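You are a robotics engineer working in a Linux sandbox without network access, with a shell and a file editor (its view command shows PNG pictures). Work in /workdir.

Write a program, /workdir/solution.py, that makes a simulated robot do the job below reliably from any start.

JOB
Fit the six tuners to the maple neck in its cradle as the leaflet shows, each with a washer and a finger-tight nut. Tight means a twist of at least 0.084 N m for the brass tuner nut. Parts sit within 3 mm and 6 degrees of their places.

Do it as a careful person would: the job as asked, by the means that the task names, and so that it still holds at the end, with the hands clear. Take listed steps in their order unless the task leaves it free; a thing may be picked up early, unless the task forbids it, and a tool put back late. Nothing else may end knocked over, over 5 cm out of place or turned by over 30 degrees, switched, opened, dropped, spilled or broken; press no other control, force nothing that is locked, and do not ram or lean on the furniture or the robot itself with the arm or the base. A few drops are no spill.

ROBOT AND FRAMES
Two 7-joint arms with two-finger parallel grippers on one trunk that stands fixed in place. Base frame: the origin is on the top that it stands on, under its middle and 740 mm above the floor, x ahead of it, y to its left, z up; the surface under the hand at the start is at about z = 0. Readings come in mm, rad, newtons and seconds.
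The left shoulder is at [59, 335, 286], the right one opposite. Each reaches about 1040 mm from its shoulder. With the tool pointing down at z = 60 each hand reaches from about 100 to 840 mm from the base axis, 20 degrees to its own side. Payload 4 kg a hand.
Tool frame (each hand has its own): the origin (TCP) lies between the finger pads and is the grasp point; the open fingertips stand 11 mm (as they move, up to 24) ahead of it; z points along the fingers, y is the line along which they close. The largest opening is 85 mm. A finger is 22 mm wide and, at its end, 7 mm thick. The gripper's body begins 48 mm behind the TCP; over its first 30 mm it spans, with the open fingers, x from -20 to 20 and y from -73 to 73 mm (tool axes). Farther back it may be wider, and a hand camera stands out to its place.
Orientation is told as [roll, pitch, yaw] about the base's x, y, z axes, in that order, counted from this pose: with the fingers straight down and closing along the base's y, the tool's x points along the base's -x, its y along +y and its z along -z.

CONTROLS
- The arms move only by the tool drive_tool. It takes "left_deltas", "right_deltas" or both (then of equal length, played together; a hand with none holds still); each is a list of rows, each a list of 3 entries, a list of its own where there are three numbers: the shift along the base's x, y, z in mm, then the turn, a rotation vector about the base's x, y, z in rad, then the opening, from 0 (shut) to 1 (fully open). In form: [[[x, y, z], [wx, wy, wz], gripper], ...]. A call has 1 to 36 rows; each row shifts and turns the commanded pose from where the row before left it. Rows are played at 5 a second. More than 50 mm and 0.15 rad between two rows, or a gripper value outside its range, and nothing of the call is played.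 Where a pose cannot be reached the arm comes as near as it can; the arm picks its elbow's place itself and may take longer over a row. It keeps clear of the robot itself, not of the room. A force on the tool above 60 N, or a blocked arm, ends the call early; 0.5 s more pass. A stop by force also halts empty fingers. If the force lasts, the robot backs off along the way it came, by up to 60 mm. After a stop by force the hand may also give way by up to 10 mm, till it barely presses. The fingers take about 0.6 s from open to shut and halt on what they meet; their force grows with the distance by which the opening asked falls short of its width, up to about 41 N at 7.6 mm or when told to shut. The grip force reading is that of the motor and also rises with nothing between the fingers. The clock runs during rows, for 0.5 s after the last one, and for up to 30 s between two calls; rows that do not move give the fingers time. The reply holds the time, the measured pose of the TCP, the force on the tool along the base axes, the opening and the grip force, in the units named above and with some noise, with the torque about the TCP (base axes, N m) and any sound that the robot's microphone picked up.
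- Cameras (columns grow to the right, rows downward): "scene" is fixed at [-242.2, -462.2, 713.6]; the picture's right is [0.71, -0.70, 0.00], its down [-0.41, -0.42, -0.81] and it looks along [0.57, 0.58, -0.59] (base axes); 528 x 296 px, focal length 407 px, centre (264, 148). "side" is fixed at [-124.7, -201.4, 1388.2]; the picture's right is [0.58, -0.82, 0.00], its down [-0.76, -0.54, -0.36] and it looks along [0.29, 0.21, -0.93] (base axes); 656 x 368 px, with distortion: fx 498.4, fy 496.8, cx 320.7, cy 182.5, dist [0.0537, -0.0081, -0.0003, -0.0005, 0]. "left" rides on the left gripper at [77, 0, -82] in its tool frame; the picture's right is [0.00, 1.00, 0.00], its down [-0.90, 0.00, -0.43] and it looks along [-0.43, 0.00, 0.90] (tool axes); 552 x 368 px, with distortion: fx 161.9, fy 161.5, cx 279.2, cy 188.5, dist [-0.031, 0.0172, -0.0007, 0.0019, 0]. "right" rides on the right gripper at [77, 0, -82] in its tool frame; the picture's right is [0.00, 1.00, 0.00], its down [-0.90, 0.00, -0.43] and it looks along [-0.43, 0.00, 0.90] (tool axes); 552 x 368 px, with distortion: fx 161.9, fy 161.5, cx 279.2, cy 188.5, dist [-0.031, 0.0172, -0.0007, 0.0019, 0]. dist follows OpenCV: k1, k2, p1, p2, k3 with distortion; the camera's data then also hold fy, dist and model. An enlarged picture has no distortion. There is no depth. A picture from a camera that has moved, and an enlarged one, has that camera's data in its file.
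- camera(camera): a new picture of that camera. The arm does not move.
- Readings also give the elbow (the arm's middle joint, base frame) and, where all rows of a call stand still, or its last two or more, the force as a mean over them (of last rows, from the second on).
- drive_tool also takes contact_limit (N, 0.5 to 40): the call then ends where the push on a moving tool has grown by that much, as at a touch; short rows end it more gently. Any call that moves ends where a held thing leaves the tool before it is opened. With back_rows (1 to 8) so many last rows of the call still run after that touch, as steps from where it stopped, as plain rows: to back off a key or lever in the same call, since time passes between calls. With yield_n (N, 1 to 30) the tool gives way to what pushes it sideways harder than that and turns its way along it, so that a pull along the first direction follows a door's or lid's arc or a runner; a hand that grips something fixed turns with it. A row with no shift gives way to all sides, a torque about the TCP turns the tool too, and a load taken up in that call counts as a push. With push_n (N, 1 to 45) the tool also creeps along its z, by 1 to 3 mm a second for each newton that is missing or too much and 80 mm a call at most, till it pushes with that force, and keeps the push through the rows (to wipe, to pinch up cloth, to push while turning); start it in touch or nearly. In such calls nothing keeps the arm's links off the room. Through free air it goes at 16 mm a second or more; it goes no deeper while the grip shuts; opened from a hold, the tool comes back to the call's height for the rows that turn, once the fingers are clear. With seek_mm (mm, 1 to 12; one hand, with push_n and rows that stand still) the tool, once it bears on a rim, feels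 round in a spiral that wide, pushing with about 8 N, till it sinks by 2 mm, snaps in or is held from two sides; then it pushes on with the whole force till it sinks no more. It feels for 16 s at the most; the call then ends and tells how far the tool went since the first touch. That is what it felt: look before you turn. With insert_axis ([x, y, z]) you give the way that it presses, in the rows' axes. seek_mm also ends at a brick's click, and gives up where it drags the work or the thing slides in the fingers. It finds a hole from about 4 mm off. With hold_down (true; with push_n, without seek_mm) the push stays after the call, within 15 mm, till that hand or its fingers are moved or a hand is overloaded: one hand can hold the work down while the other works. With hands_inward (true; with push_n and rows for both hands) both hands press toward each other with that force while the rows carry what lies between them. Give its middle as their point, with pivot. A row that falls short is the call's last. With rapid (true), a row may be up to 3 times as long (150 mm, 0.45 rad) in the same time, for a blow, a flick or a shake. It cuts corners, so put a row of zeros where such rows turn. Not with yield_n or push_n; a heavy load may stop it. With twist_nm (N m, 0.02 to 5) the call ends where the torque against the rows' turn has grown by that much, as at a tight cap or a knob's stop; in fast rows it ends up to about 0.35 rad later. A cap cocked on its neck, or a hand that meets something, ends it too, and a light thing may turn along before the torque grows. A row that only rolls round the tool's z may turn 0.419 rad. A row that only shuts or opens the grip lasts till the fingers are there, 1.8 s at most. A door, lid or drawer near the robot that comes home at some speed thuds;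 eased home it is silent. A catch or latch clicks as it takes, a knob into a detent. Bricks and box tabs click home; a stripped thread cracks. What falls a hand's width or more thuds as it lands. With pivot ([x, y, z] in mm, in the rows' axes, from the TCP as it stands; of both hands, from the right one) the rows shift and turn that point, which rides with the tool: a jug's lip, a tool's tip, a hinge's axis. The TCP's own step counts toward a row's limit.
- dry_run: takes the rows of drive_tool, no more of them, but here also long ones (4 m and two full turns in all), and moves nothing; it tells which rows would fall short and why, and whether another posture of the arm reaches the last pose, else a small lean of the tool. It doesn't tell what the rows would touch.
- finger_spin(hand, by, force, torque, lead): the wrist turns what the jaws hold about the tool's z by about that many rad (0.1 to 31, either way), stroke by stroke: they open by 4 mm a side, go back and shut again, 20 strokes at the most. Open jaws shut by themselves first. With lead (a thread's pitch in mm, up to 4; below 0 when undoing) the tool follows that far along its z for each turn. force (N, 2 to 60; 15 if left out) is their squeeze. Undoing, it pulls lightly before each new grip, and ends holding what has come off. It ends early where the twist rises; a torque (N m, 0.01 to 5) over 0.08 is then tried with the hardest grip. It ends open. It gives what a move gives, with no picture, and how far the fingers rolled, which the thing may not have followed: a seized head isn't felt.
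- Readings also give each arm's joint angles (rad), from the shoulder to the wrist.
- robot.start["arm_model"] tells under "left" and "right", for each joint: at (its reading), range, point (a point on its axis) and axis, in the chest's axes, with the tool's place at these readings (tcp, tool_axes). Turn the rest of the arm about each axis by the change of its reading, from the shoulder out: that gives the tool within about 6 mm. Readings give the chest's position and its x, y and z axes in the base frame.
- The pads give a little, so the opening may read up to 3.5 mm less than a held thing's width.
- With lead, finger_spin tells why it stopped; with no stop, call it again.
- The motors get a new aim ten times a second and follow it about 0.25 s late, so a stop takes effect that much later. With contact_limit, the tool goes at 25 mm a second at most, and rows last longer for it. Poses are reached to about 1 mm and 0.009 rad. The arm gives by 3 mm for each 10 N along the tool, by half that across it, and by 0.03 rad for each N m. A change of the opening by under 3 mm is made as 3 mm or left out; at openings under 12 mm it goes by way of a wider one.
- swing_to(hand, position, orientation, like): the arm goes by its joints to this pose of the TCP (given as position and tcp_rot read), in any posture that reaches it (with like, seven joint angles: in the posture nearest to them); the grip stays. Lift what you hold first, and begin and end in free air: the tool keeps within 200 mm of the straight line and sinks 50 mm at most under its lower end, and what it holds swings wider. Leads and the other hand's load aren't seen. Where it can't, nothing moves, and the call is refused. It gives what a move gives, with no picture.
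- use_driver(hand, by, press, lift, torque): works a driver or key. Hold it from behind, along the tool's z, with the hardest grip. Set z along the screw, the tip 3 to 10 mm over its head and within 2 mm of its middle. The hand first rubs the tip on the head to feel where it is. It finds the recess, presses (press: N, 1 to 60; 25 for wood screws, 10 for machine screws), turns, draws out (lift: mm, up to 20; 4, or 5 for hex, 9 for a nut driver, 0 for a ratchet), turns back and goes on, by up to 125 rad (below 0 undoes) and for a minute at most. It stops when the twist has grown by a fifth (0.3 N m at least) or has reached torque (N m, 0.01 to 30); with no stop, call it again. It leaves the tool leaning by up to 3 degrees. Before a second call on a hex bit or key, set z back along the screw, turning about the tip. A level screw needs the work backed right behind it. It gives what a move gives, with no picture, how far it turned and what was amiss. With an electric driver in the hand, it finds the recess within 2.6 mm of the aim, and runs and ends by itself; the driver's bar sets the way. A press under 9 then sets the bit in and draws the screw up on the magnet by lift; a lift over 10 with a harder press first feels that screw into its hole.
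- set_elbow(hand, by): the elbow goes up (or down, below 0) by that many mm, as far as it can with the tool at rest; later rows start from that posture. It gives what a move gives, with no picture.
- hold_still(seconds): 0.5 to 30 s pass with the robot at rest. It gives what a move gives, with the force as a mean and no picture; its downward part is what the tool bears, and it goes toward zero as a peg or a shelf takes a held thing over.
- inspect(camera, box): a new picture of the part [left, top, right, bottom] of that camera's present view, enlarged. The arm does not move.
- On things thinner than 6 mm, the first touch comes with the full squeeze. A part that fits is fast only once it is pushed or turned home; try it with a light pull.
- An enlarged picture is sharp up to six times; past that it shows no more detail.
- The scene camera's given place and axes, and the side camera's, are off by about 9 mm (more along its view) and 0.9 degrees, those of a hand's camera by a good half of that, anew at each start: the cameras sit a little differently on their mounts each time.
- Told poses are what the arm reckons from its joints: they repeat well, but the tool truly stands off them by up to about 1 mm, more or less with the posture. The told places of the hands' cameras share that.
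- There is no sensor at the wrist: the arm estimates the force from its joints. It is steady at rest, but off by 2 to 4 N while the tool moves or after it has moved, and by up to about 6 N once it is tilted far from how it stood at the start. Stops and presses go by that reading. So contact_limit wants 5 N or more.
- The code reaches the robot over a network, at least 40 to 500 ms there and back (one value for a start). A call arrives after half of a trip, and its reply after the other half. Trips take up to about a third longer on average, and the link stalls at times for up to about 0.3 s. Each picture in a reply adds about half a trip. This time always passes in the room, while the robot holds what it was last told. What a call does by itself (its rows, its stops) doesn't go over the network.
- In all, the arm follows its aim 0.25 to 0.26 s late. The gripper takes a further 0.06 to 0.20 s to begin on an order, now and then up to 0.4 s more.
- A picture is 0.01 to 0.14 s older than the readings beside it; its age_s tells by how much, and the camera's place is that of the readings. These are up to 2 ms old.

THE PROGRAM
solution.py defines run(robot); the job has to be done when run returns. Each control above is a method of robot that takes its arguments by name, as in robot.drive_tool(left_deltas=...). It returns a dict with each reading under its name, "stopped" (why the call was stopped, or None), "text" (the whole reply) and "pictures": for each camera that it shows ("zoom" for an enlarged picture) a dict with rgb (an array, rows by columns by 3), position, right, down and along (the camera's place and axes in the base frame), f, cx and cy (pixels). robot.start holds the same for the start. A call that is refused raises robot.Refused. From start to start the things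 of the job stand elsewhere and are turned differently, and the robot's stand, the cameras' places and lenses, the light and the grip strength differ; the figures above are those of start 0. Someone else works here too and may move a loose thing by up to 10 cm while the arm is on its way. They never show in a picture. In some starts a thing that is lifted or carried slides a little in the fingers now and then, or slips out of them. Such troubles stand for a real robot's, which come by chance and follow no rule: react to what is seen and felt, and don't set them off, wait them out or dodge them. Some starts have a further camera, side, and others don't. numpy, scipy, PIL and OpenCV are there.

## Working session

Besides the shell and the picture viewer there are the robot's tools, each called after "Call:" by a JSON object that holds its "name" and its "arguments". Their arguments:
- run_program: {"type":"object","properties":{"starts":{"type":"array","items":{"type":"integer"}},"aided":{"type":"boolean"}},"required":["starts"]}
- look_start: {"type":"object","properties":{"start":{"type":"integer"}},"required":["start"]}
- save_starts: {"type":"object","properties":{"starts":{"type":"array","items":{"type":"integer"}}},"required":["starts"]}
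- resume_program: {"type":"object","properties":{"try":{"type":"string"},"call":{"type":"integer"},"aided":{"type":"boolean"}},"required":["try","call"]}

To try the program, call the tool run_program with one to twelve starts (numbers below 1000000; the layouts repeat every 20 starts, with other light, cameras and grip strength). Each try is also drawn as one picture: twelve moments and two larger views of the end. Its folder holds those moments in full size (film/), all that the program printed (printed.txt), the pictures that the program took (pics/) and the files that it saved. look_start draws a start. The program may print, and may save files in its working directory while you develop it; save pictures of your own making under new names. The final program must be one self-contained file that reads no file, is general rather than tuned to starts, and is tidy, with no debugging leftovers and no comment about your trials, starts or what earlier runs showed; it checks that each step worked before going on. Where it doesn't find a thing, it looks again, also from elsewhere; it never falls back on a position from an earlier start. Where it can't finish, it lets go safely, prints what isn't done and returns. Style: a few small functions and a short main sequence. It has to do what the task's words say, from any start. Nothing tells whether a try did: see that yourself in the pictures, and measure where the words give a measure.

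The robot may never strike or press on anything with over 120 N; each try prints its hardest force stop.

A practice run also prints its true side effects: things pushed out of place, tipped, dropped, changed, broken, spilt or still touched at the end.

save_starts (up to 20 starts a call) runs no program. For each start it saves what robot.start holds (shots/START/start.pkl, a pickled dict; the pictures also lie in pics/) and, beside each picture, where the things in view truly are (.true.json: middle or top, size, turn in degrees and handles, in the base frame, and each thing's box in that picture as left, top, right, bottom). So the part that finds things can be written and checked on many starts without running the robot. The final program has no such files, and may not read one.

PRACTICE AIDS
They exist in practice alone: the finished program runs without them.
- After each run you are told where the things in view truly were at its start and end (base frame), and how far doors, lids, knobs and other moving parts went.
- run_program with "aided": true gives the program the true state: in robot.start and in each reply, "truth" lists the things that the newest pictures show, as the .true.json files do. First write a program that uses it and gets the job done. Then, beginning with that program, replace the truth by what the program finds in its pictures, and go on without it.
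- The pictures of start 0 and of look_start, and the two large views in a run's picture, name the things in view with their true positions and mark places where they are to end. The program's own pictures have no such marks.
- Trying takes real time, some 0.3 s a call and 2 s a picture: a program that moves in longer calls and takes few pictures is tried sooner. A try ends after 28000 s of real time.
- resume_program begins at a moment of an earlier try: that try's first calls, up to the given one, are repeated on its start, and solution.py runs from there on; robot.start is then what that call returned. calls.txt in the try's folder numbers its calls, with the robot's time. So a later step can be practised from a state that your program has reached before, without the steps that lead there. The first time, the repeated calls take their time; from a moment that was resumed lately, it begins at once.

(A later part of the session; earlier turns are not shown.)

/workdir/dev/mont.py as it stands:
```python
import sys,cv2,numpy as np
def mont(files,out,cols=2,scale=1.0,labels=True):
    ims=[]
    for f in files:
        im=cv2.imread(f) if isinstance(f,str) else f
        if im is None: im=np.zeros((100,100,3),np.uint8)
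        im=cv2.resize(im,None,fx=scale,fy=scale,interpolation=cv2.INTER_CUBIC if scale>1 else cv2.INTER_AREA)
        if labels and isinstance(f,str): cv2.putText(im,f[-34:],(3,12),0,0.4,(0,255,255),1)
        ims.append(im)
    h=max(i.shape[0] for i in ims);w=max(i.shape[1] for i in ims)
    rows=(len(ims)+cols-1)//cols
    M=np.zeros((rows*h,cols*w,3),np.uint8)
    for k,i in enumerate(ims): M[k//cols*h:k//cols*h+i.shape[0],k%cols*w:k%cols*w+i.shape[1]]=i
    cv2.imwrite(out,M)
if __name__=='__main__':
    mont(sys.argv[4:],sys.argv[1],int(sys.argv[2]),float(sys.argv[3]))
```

```bash
cd /workdir; ls -R runs | head -80; cat runs/002_start0/calls.txt; head -60 runs/002_start0/printed.txt
```

```text
runs:
002_start0

runs/002_start0:
calls.txt
film
film.png
pics
printed.txt
solution.py

runs/002_start0/film:
00_0s.png
01_0s.png
02_7s.png
03_7s.png
04_7s.png
05_7s.png
06_13s.png
07_13s.png
08_13s.png
09_13s.png
10_16s.png
11_16s.png

runs/002_start0/pics:
000_left.json
000_left.png
000_right.json
000_right.png
000_scene.json
000_scene.png
000_side.json
000_side.png
003_zoom.json
003_zoom.png
004_zoom.json
004_zoom.png
005_zoom.json
005_zoom.png
006_zoom.json
006_zoom.png
007_zoom.json
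007_zoom.png
010_zoom.json
010_zoom.png
012_zoom.json
012_zoom.png
015_zoom.json
015_zoom.png
017_zoom.json
017_zoom.png
1 1.8 s drive_tool
2 3.5 s drive_tool
3 3.7 s inspect
4 4.0 s inspect
5 4.3 s inspect
6 4.7 s inspect
7 5.0 s inspect
8 7.3 s drive_tool
9 7.6 s inspect
10 9.8 s drive_tool
11 10.0 s inspect
12 12.7 s drive_tool
13 12.9 s inspect
14 15.1 s drive_tool
15 15.3 s inspect
t: 1.8
left_position: [413.2, 201.2, 290.3]
left_tcp_rot: [0.0, 0.0, 0.0]
left_force: [0.0, 0.1, 0.1]
left_torque: [0.0, 0.0, 0.03]
left_gripper_width: 85.1
left_finger_force: 0.0
left_joint angles: [-0.232, 0.258, -0.733, 1.688, 0.182, 1.265, 2.602]
left_elbow: [159.1, 361.1, 693.8]
right_position: [399.9, -300.7, 299.8]
right_tcp_rot: [0.002, -0.002, 0.0]
right_force: [0.3, -0.3, -1.1]
right_torque: [0.13, 0.3, -0.05]
right_gripper_width: 85.1
right_finger_force: 0.1
right_joint angles: [-0.449, 0.136, -0.6, 1.765, 0.079, 1.264, 2.971]
right_elbow: [105.0, -359.0, 703.0]
right joints allow a turn about the tool's z of: [6.109, -1.222]
chest position: [0.2, -0.2, 285.8]
chest axes: [[1.0, -0.0001, 0.0], [0.0001, 1.0, 0.0], [0.0, 0.0, 1.0]]
dict_keys(['stopped', 'text', 't', 'left_position', 'left_tcp_rot', 'left_force', 'left_torque', 'left_gripper_width', 'left_finger_force', 'left_joint angles', 'left_elbow', 'right_position', 'right_tcp_rot', 'right_force', 'right_torque', 'right_gripper_width', 'right_finger_force', 'right_joint angles', 'right_elbow', "right joints allow a turn about the tool's z of", 'chest position', 'chest axes', 'truth', 'pictures']) dict_keys([])
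t: 3.5
left_position: [400.0, 119.7, 259.9]
left_tcp_rot: [0.0, -0.501, 0.003]
left_force: [-0.7, 0.3, 1.6]
left_torque: [-0.15, 0.09, 0.16]
left_gripper_width: 85.1
left_finger_force: 0.0
left_joint angles: [0.18, 0.093, -0.693, 2.086, 0.661, 0.752, 1.836]
left_elbow: [95.9, 330.0, 704.9]
right_position: [399.9, -300.0, 299.8]
right_tcp_rot: [0.0, 0.0, 0.0]
right_force: [0.5, 0.0, -1.1]
right_torque: [0.09, 0.32, -0.05]
right_gripper_width: 85.1
right_finger_force: 0.1
right_joint angles: [-0.445, 0.138, -0.6, 1.763, 0.08, 1.265, 2.967]
right_elbow: [106.0, -359.1, 702.9]
left joints allow a turn about the tool's z of: [1.222, -4.887]
chest position: [0.2, -0.2, 285.8]
chest axes: [[1.0, 0.0, 0.0], [0.0, 1.0, 0.0], [0.0, 0.0, 1.0]]
dict_keys(['stopped', 'text', 't', 'left_position', 'left_tcp_rot', 'left_force', 'left_torque', 'left_gripper_width', 'left_finger_force', 'left_joint angles', 'left_elbow', 'right_position', 'right_tcp_rot', 'right_force', 'right_torque', 'right_gripper_width', 'right_finger_force', 'right_joint angles', 'right_elbow', "left joints allow a turn about the tool's z of", 'chest position', 'chest axes', 'truth', 'pictures']) dict_keys([])
2.04 times; it has an f, cx and cy of its own {'position': array([293.2, 119.5, 295.1]), 'right': array([-0.0029,  1.    , -0.    ]), 'down': array([0.5851, 0.0017, 0.811 ]), 'along': array([ 0.811 ,  0.0023, -0.5851]), 'f': 330.1, 'cx': 275.6, 'cy': 348.0, 'age_s': 0.109, 'rgb': (372, 552, 3)}
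4.52 times; it has an f, cx and cy of its own {'position': array([293.3, 119.8, 295. ]), 'right': array([-3.e-03,  1.e+00, -1.e-04]), 'down': array([0.5852, 0.0019, 0.8109]), 'along': array([ 0.8109,  0.0023, -0.5852]), 'f': 732.4, 'cx': 503.2, 'cy': 637.3, 'age_s': 0.11, 'rgb': (372, 552, 3)}
4.55 times; it has an f, cx and cy of its own {'position': array([293.3, 119.8, 295.1]), 'right': array([-3.e-03,  1.e+00, -2.e-04]), 'down': array([0.5851, 0.0019, 0.811 ]), 'along': array([ 0.811 ,  0.0023, -0.5851]), 'f': 737.1, 'cx': 43.2, 'cy': 640.0, 'age_s': 0.088, 'rgb': (372, 552, 3)}
4.53 times; it has an f, cx and cy of its own {'position': array([293.3, 119.7, 295.1]), 'right': array([-2.9e-03,  1.0e+00, -2.0e-04]), 'down': array([0.5851, 0.0019, 0.8109]), 'along': array([ 0.8109,  0.0023, -0.5851]), 'f': 733.6, 'cx': 503.1, 'cy': 317.1, 'age_s': 0.099, 'rgb': (372, 552, 3)}
4.56 times; it has an f, cx and cy of its own {'position': array([293.3, 119.7, 295.1]), 'right': array([-3.e-03,  1.e+00, -1.e-04]), 'down': array([0.5853, 0.0018, 0.8108]), 'along': array([ 0.8108,  0.0023, -0.5853]), 'f': 738.3, 'cx': 42.4, 'cy': 317.4, 'age_s': 0.108, 'rgb': (372, 552, 3)}
t: 7.3
left_position: [260.1, 290.3, 160.3]
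left_tcp_rot: [-0.004, 0.002, -0.005]
left_force: [1.4, -0.7, 1.1]
left_torque: [0.07, 0.25, 0.06]
left_gripper_width: 85.1
left_finger_force: 0.0
left_joint angles: [-0.182, 0.003, -0.365, 2.421, -0.003, 0.717, 2.967]
left_elbow: [58.0, 336.0, 706.8]
right_position: [399.9, -299.9, 299.8]
right_tcp_rot: [0.0, 0.0, 0.0]
right_force: [0.3, -0.2, -1.3]
right_torque: [0.13, 0.3, -0.05]
```

View /workdir/runs/002_start0/film.png

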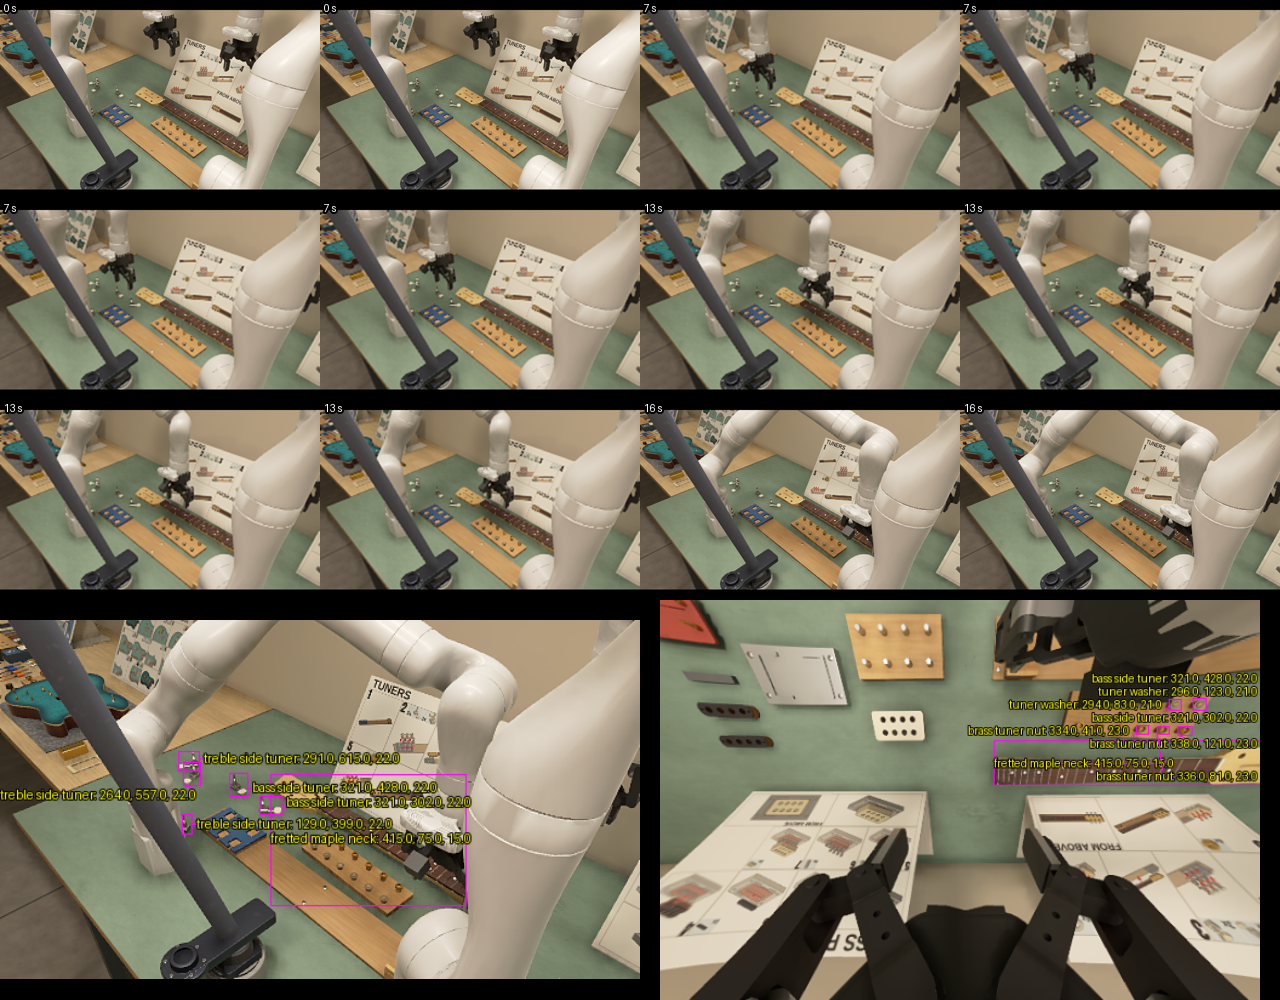

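```bash
cd /workdir; python3 - <<'E'
import cv2,sys
sys.path.insert(0,'dev')
from mont import mont
P='runs/002_start0/pics/'
mont([cv2.rotate(cv2.imread(P+f'{i:03d}_zoom.png'),cv2.ROTATE_180) for i in (7,6,5,4,3)],'view/a.png',2,1.6)
mont([P+f'{i:03d}_zoom.png' for i in (10,12,15,17)],'view/b.png',2,1.6)
E
```

```text
(no output)
```

View /workdir/view/a.png

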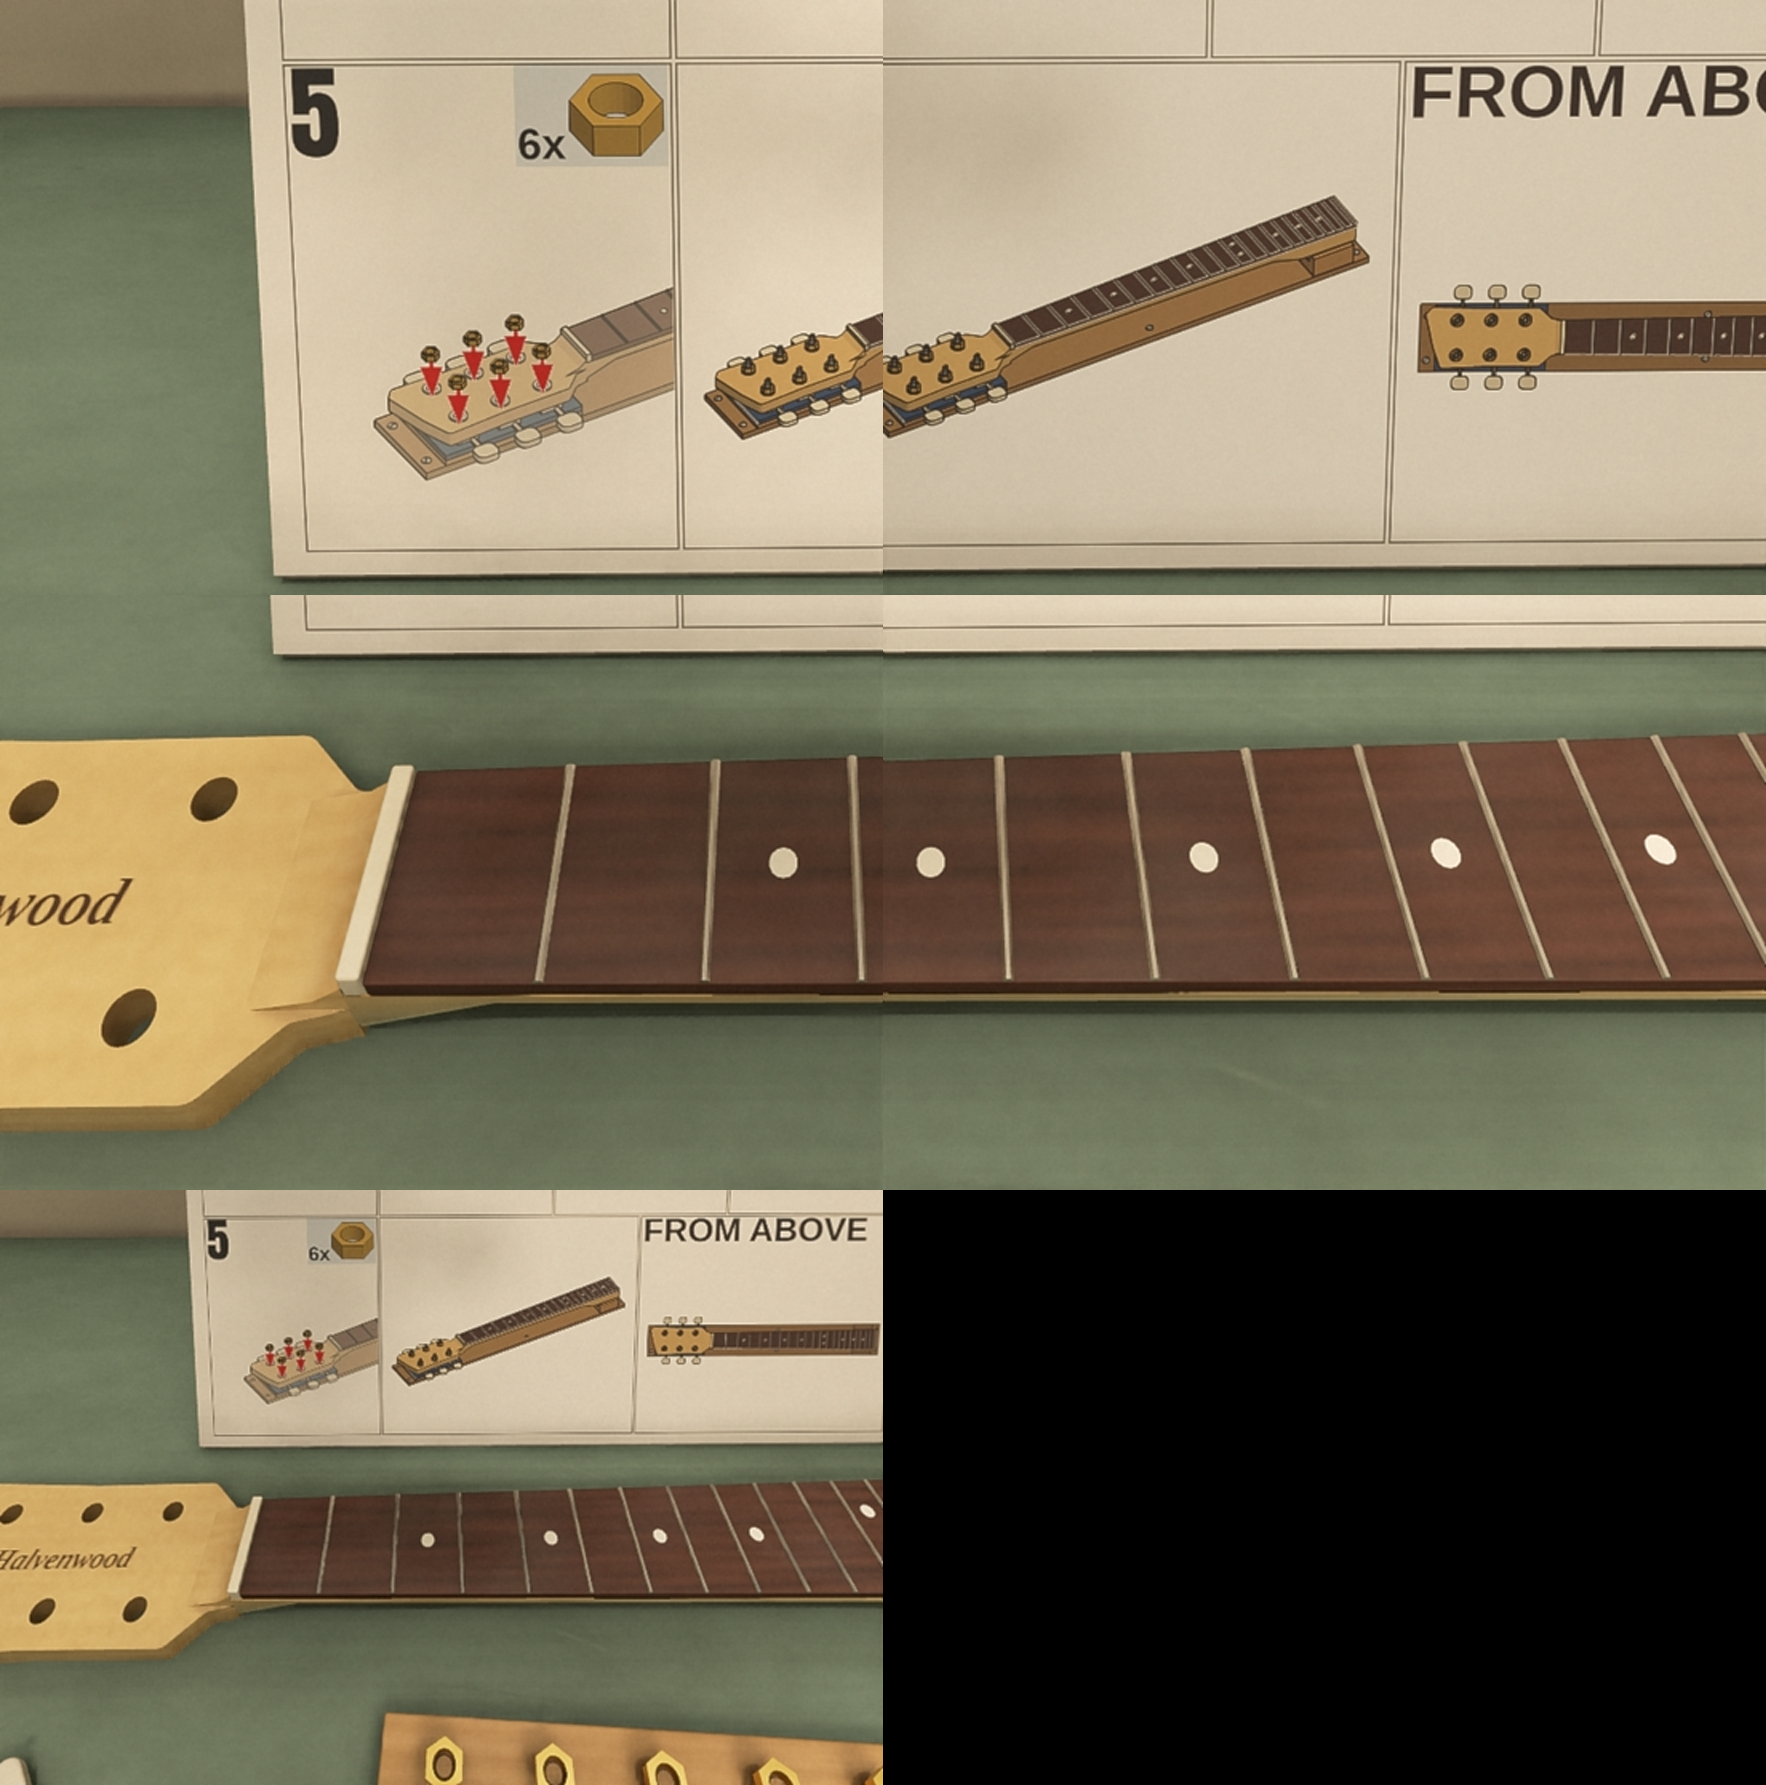

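View /workdir/view/b.png

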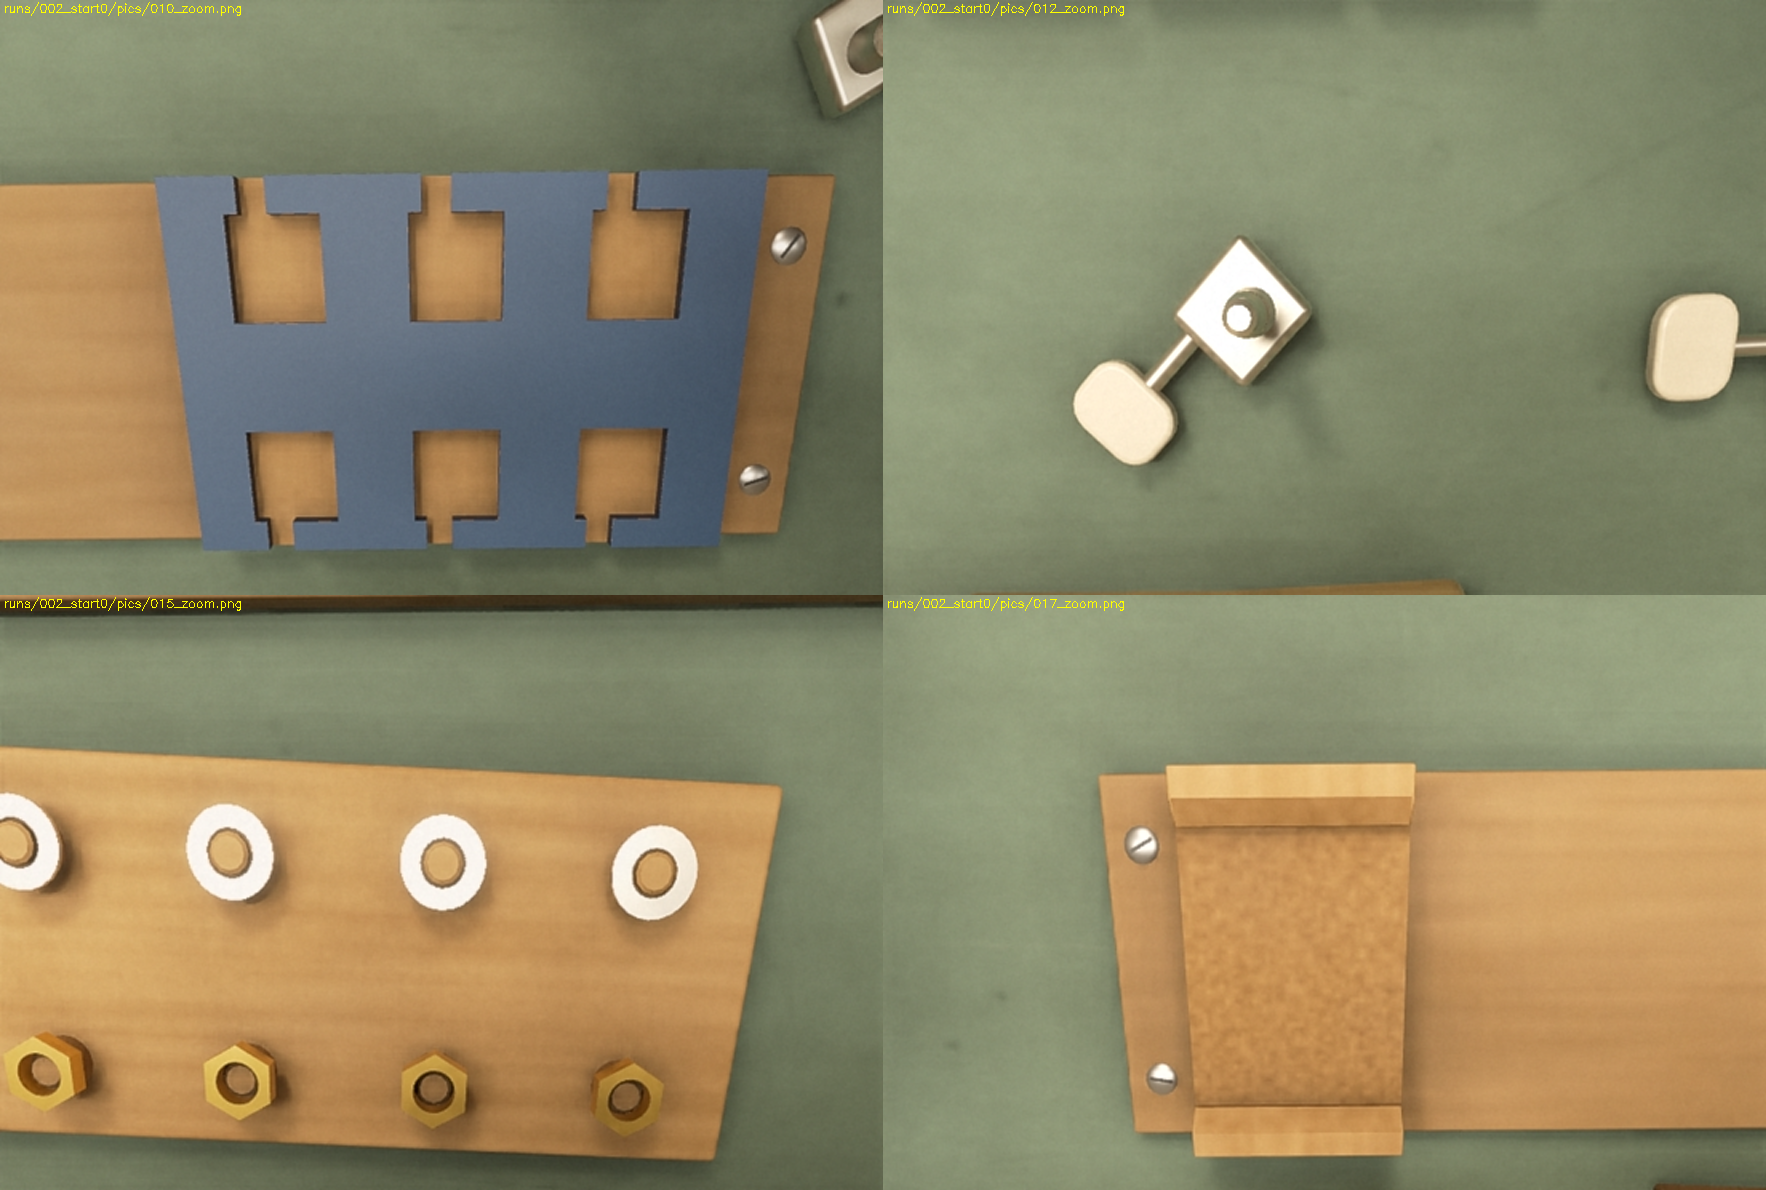

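```bash
cd /workdir; cat > dev/xlib.py <<'E'
import numpy as np, pickle, cv2
from scipy.spatial.transform import Rotation as Rot
R0=np.diag([-1.,1,-1])
class X:
    def __init__(s,robot): s.robot=robot; s.r=robot.start; s.log=[]; s.g={'left':1,'right':1}
    def pose(s,h):
        return np.array(s.r[h+'_position']), Rot.from_euler('xyz',s.r[h+'_tcp_rot'])
    def show(s,h,tag=''):
        r=s.r
        print(tag,'t',r['t'],r[h+'_position'],r[h+'_tcp_rot'],'F',r[h+'_force'],'T',r[h+'_torque'],'w',r[h+'_gripper_width'],r[h+'_finger_force'],'q',r[h+'_joint angles'],'STOP' if r['stopped'] else '',r['stopped'] or '')
        for l in r['text'].split('\n'):
            if not l.startswith(('left_','right_','chest','t:','left joints','right joints')): print('    >>',l)
    def go(s,h,p,rpy=(0,0,0),g=None,step=45,settle=1,**kw):
        if g is not None: s.g[h]=g
        g=s.g[h]
        p0,r0=s.pose(h); d=np.array(p)-p0; w=(Rot.from_euler('xyz',rpy)*r0.inv()).as_rotvec()
        n=int(max(np.linalg.norm(d)/step,np.linalg.norm(w)/0.14))+1
        s.r=s.robot.drive_tool(**{h+'_deltas':[[list(d/n),list(w/n),g]]*n+[[[0,0,0],[0,0,0],g]]*settle},**kw)
        s.show(h,'go')
    def full(s,h):
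        r=s.robot.camera(camera=h); s.r=r if 'left_position' in r else s.r; s.log.append((dict(s.r,pictures=None),r['pictures'][h])); return r['pictures'][h]
    def zoom(s,h,box):
        r=s.robot.inspect(camera=h,box=[int(b) for b in box]); s.log.append((dict(s.r,pictures=None),r['pictures']['zoom'])); return r['pictures']['zoom']
    def zoom_at(s,h,P,w=92):
        p,r=s.pose(h); R=r.as_matrix()@R0
        c=p+R@[77,0,-82]; q=np.array([[0,1,0],[-.903,0,-.43],[-.43,0,.903]])@(R.T@(np.array(P)-c))
        u=279+162*q[0]/q[2]; v=188+162*q[1]/q[2]
        u=np.clip(u,w/2,552-w/2); v=np.clip(v,w/3,368-w/3)
        return s.zoom(h,[u-w/2,v-w/3,u+w/2,v+w/3])
    def save(s): pickle.dump(s.log,open('log.pkl','wb'))
E
cat dev/xlib.py - > solution.py <<'E'
def run(robot):
    x=X(robot); L='left'
    x.go('right',[400,-300,300])
    x.go(L,[400,130,330],(0,-1.0,0))
    x.full(L)
    for y in (290,190,100,10): x.zoom_at(L,[590,y,170],60)
    x.go(L,[400,230,300],(0,0,0))
    x.go(L,[430,330,120],(0,0,0))
    x.zoom_at(L,[415,320,15],140)
    # side views: camera low, looking level
    x.go(L,[335,330,150],(0,0,0))
    x.go(L,[300,360,90],(0,-0.6,0))
    x.full(L)
    x.zoom_at(L,[321,302,20],92)
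    x.zoom_at(L,[321,428,20],92)
    x.go(L,[300,360,150],(0,0,0))
    x.go(L,[330,40,150],(0,0,0))
    x.go(L,[300,40,80],(0,-0.5,0))
    x.full(L)
    x.zoom_at(L,[292,43,15],92)
    x.zoom_at(L,[334,41,15],60)
    x.go(L,[330,40,200],(0,0,0))
    x.go(L,[330,280,200],(0,0,0))
    x.go(L,[300,280,120],(0,0.5,0))
    x.full(L)
    x.zoom_at(L,[200,300,15],140)
    x.save()
E
```

```text
(no output)
```

Call:
{"name": "run_program", "arguments": {"starts": [0]}}

```text
start 0: the program ran to its end; ended at 29 s after 26 calls; force stops 0; side effects: none; picture: runs/003_start0/film.png
truly, at the start (base frame, mm): fretted maple neck middle [415.0, 75.0, 15.0], turned -89.0 degrees; bass side tuner middle [321.0, 302.0, 22.0], turned -135.0 degrees; tuner washer middle [296.0, 123.0, 21.0], turned -93.0 degrees; bass side tuner middle [321.0, 428.0, 22.0], turned -177.0 degrees; tuner washer middle [294.0, 83.0, 21.0], turned -93.0 degrees; bass side tuner middle [175.0, 526.0, 22.0], turned -33.0 degrees; tuner washer middle [292.0, 43.0, 21.0], turned -93.0 degrees; treble side tuner middle [291.0, 615.0, 22.0], turned -121.0 degrees; tuner washer middle [290.0, 3.0, 21.0], turned -93.0 degrees; treble side tuner middle [264.0, 557.0, 22.0], turned -76.0 degrees; tuner washer middle [288.0, -37.0, 21.0], turned -93.0 degrees; treble side tuner middle [129.0, 399.0, 22.0], turned -150.0 degrees; tuner washer middle [286.0, -77.0, 21.0], turned -93.0 degrees; brass tuner nut middle [338.0, 121.0, 23.0], turned -93.0 degrees; brass tuner nut middle [336.0, 81.0, 23.0], turned -93.0 degrees; brass tuner nut middle [334.0, 41.0, 23.0], turned -93.0 degrees
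truly, at the end (base frame, mm): fretted maple neck middle [415.0, 75.0, 15.0], turned -89.0 degrees; bass side tuner middle [321.0, 302.0, 22.0], turned -135.0 degrees; tuner washer middle [296.0, 123.0, 21.0], turned -93.0 degrees; bass side tuner middle [321.0, 428.0, 22.0], turned -177.0 degrees; tuner washer middle [294.0, 83.0, 21.0], turned -93.0 degrees; bass side tuner middle [175.0, 526.0, 22.0], turned -33.0 degrees; tuner washer middle [292.0, 43.0, 21.0], turned -93.0 degrees; treble side tuner middle [291.0, 615.0, 22.0], turned -121.0 degrees; tuner washer middle [290.0, 3.0, 21.0], turned -93.0 degrees; treble side tuner middle [264.0, 557.0, 22.0], turned -76.0 degrees; tuner washer middle [288.0, -37.0, 21.0], turned -93.0 degrees; treble side tuner middle [129.0, 399.0, 22.0], turned -150.0 degrees; tuner washer middle [286.0, -77.0, 21.0], turned -93.0 degrees; brass tuner nut middle [338.0, 121.0, 23.0], turned -93.0 degrees; brass tuner nut middle [336.0, 81.0, 23.0], turned -93.0 degrees; brass tuner nut middle [334.0, 41.0, 23.0], turned -93.0 degrees
go t 1.8 [400.0, -300.4, 300.5] [0.002, -0.002, 0.0] F [0.2, -0.1, -1.1] T [0.16, 0.28, -0.05] w 85.1 0.1 q [-0.447, 0.134, -0.6, 1.763, 0.079, 1.267, 2.969]  
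go t 4.3 [399.4, 129.3, 330.5] [0.005, -1.0, -0.004] F [0.8, 0.3, 1.5] T [-0.15, 0.3, 0.15] w 85.1 0.0 q [-0.585, -0.501, -1.243, 2.314, 0.703, 0.295, 1.724]  
go t 8.5 [400.7, 231.3, 300.5] [-0.004, -0.002, 0.0] F [-1.4, 0.0, 0.9] T [-0.16, -0.35, 0.19] w 85.1 0.0 q [-0.115, 0.154, -0.457, 1.731, 0.07, 1.269, 2.784]  
go t 10.5 [429.7, 329.3, 119.5] [0.0, 0.0, 0.002] F [-0.3, -0.7, 0.8] T [-0.21, -0.05, 0.13] w 85.1 0.2 q [-0.312, 0.454, -0.415, 2.025, 0.274, 0.716, 2.866]  
go t 12.3 [335.3, 329.8, 150.2] [0.001, -0.002, 0.002] F [0.3, -1.9, 1.2] T [0.24, 0.08, 0.21] w 85.1 0.0 q [-0.44, 0.211, -0.506, 2.255, 0.157, 0.707, 2.964]  
go t 14.2 [321.0, 341.6, 126.4] [0.002, -0.234, 0.001] F [0.6, 1.2, 0.3] T [-0.41, 0.25, 0.15] w 85.1 0.1 q [-0.932, 0.206, -0.979, 2.529, 0.609, 0.312, 2.559]  
    >> left hand out of reach, approached as far as the arm can: row 3 (row 3: joint 4 at its end (1 is at the shoulder); short by 16.0 mm and 0.122 rad)
go t 16.5 [300.5, 360.0, 150.2] [0.003, -0.002, 0.002] F [-0.7, 1.0, 1.1] T [-0.22, -0.09, 0.04] w 85.1 0.0 q [-1.1, 0.272, -1.14, 2.332, 0.38, 0.728, 2.824]  
go t 19.1 [329.9, 39.8, 150.0] [-0.001, -0.002, -0.005] F [-1.9, 0.8, 2.4] T [-0.29, -0.18, 0.09] w 85.1 0.0 q [0.216, 0.565, -0.874, 1.894, 0.539, 0.934, 1.799]  
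go t 21.3 [299.9, 40.7, 80.1] [-0.004, -0.495, 0.005] F [1.6, -0.7, 0.1] T [-0.08, 0.2, 0.28] w 85.1 0.1 q [1.189, 0.52, -0.089, 2.313, 1.319, 0.532, 0.637]  
go t 24.6 [329.8, 40.3, 200.1] [0.0, -0.005, -0.002] F [-0.1, 0.1, 2.1] T [-0.26, 0.06, 0.12] w 85.1 0.1 q [0.185, 0.476, -0.902, 1.817, 0.433, 1.056, 1.892]  
go t 26.8 [329.6, 279.3, 199.9] [0.0, -0.002, -0.003] F [0.6, -0.3, 1.3] T [-0.02, 0.08, 0.1] w 85.1 0.1 q [-0.761, 0.173, -1.051, 2.154, 0.192, 0.909, 2.744]  
go t 28.5 [299.9, 280.2, 119.6] [0.005, 0.504, 0.004] F [0.1, 0.2, 4.2] T [-0.15, -0.24, 0.23] w 85.1 0.0 q [-0.433, 0.705, -0.829, 1.981, 0.344, 1.176, 2.534]
```

```bash
cd /workdir; ls runs/003_start0 runs/003_start0/pics | grep -v json; python3 - <<'E'
import cv2,sys,glob
sys.path.insert(0,'dev')
from mont import mont
F=sorted(glob.glob('runs/003_start0/pics/*.png'))[4:]
mont([cv2.rotate(cv2.imread(f),cv2.ROTATE_180) for f in F[1:5]],'view/a.png',2,1.5)
mont([cv2.rotate(cv2.imread(f),cv2.ROTATE_180) for f in F[5:]],'view/b.png',3,1.2)
E
```

```text
runs/003_start0:
calls.txt
film
film.png
log.pkl
pics
printed.txt
solution.py

runs/003_start0/pics:
000_left.png
000_right.png
000_scene.png
000_side.png
003_left.png
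004_zoom.png
005_zoom.png
007_zoom.png
008_zoom.png
012_zoom.png
015_left.png
016_zoom.png
017_zoom.png
022_left.png
023_zoom.png
025_zoom.png
030_left.png
031_zoom.png
```

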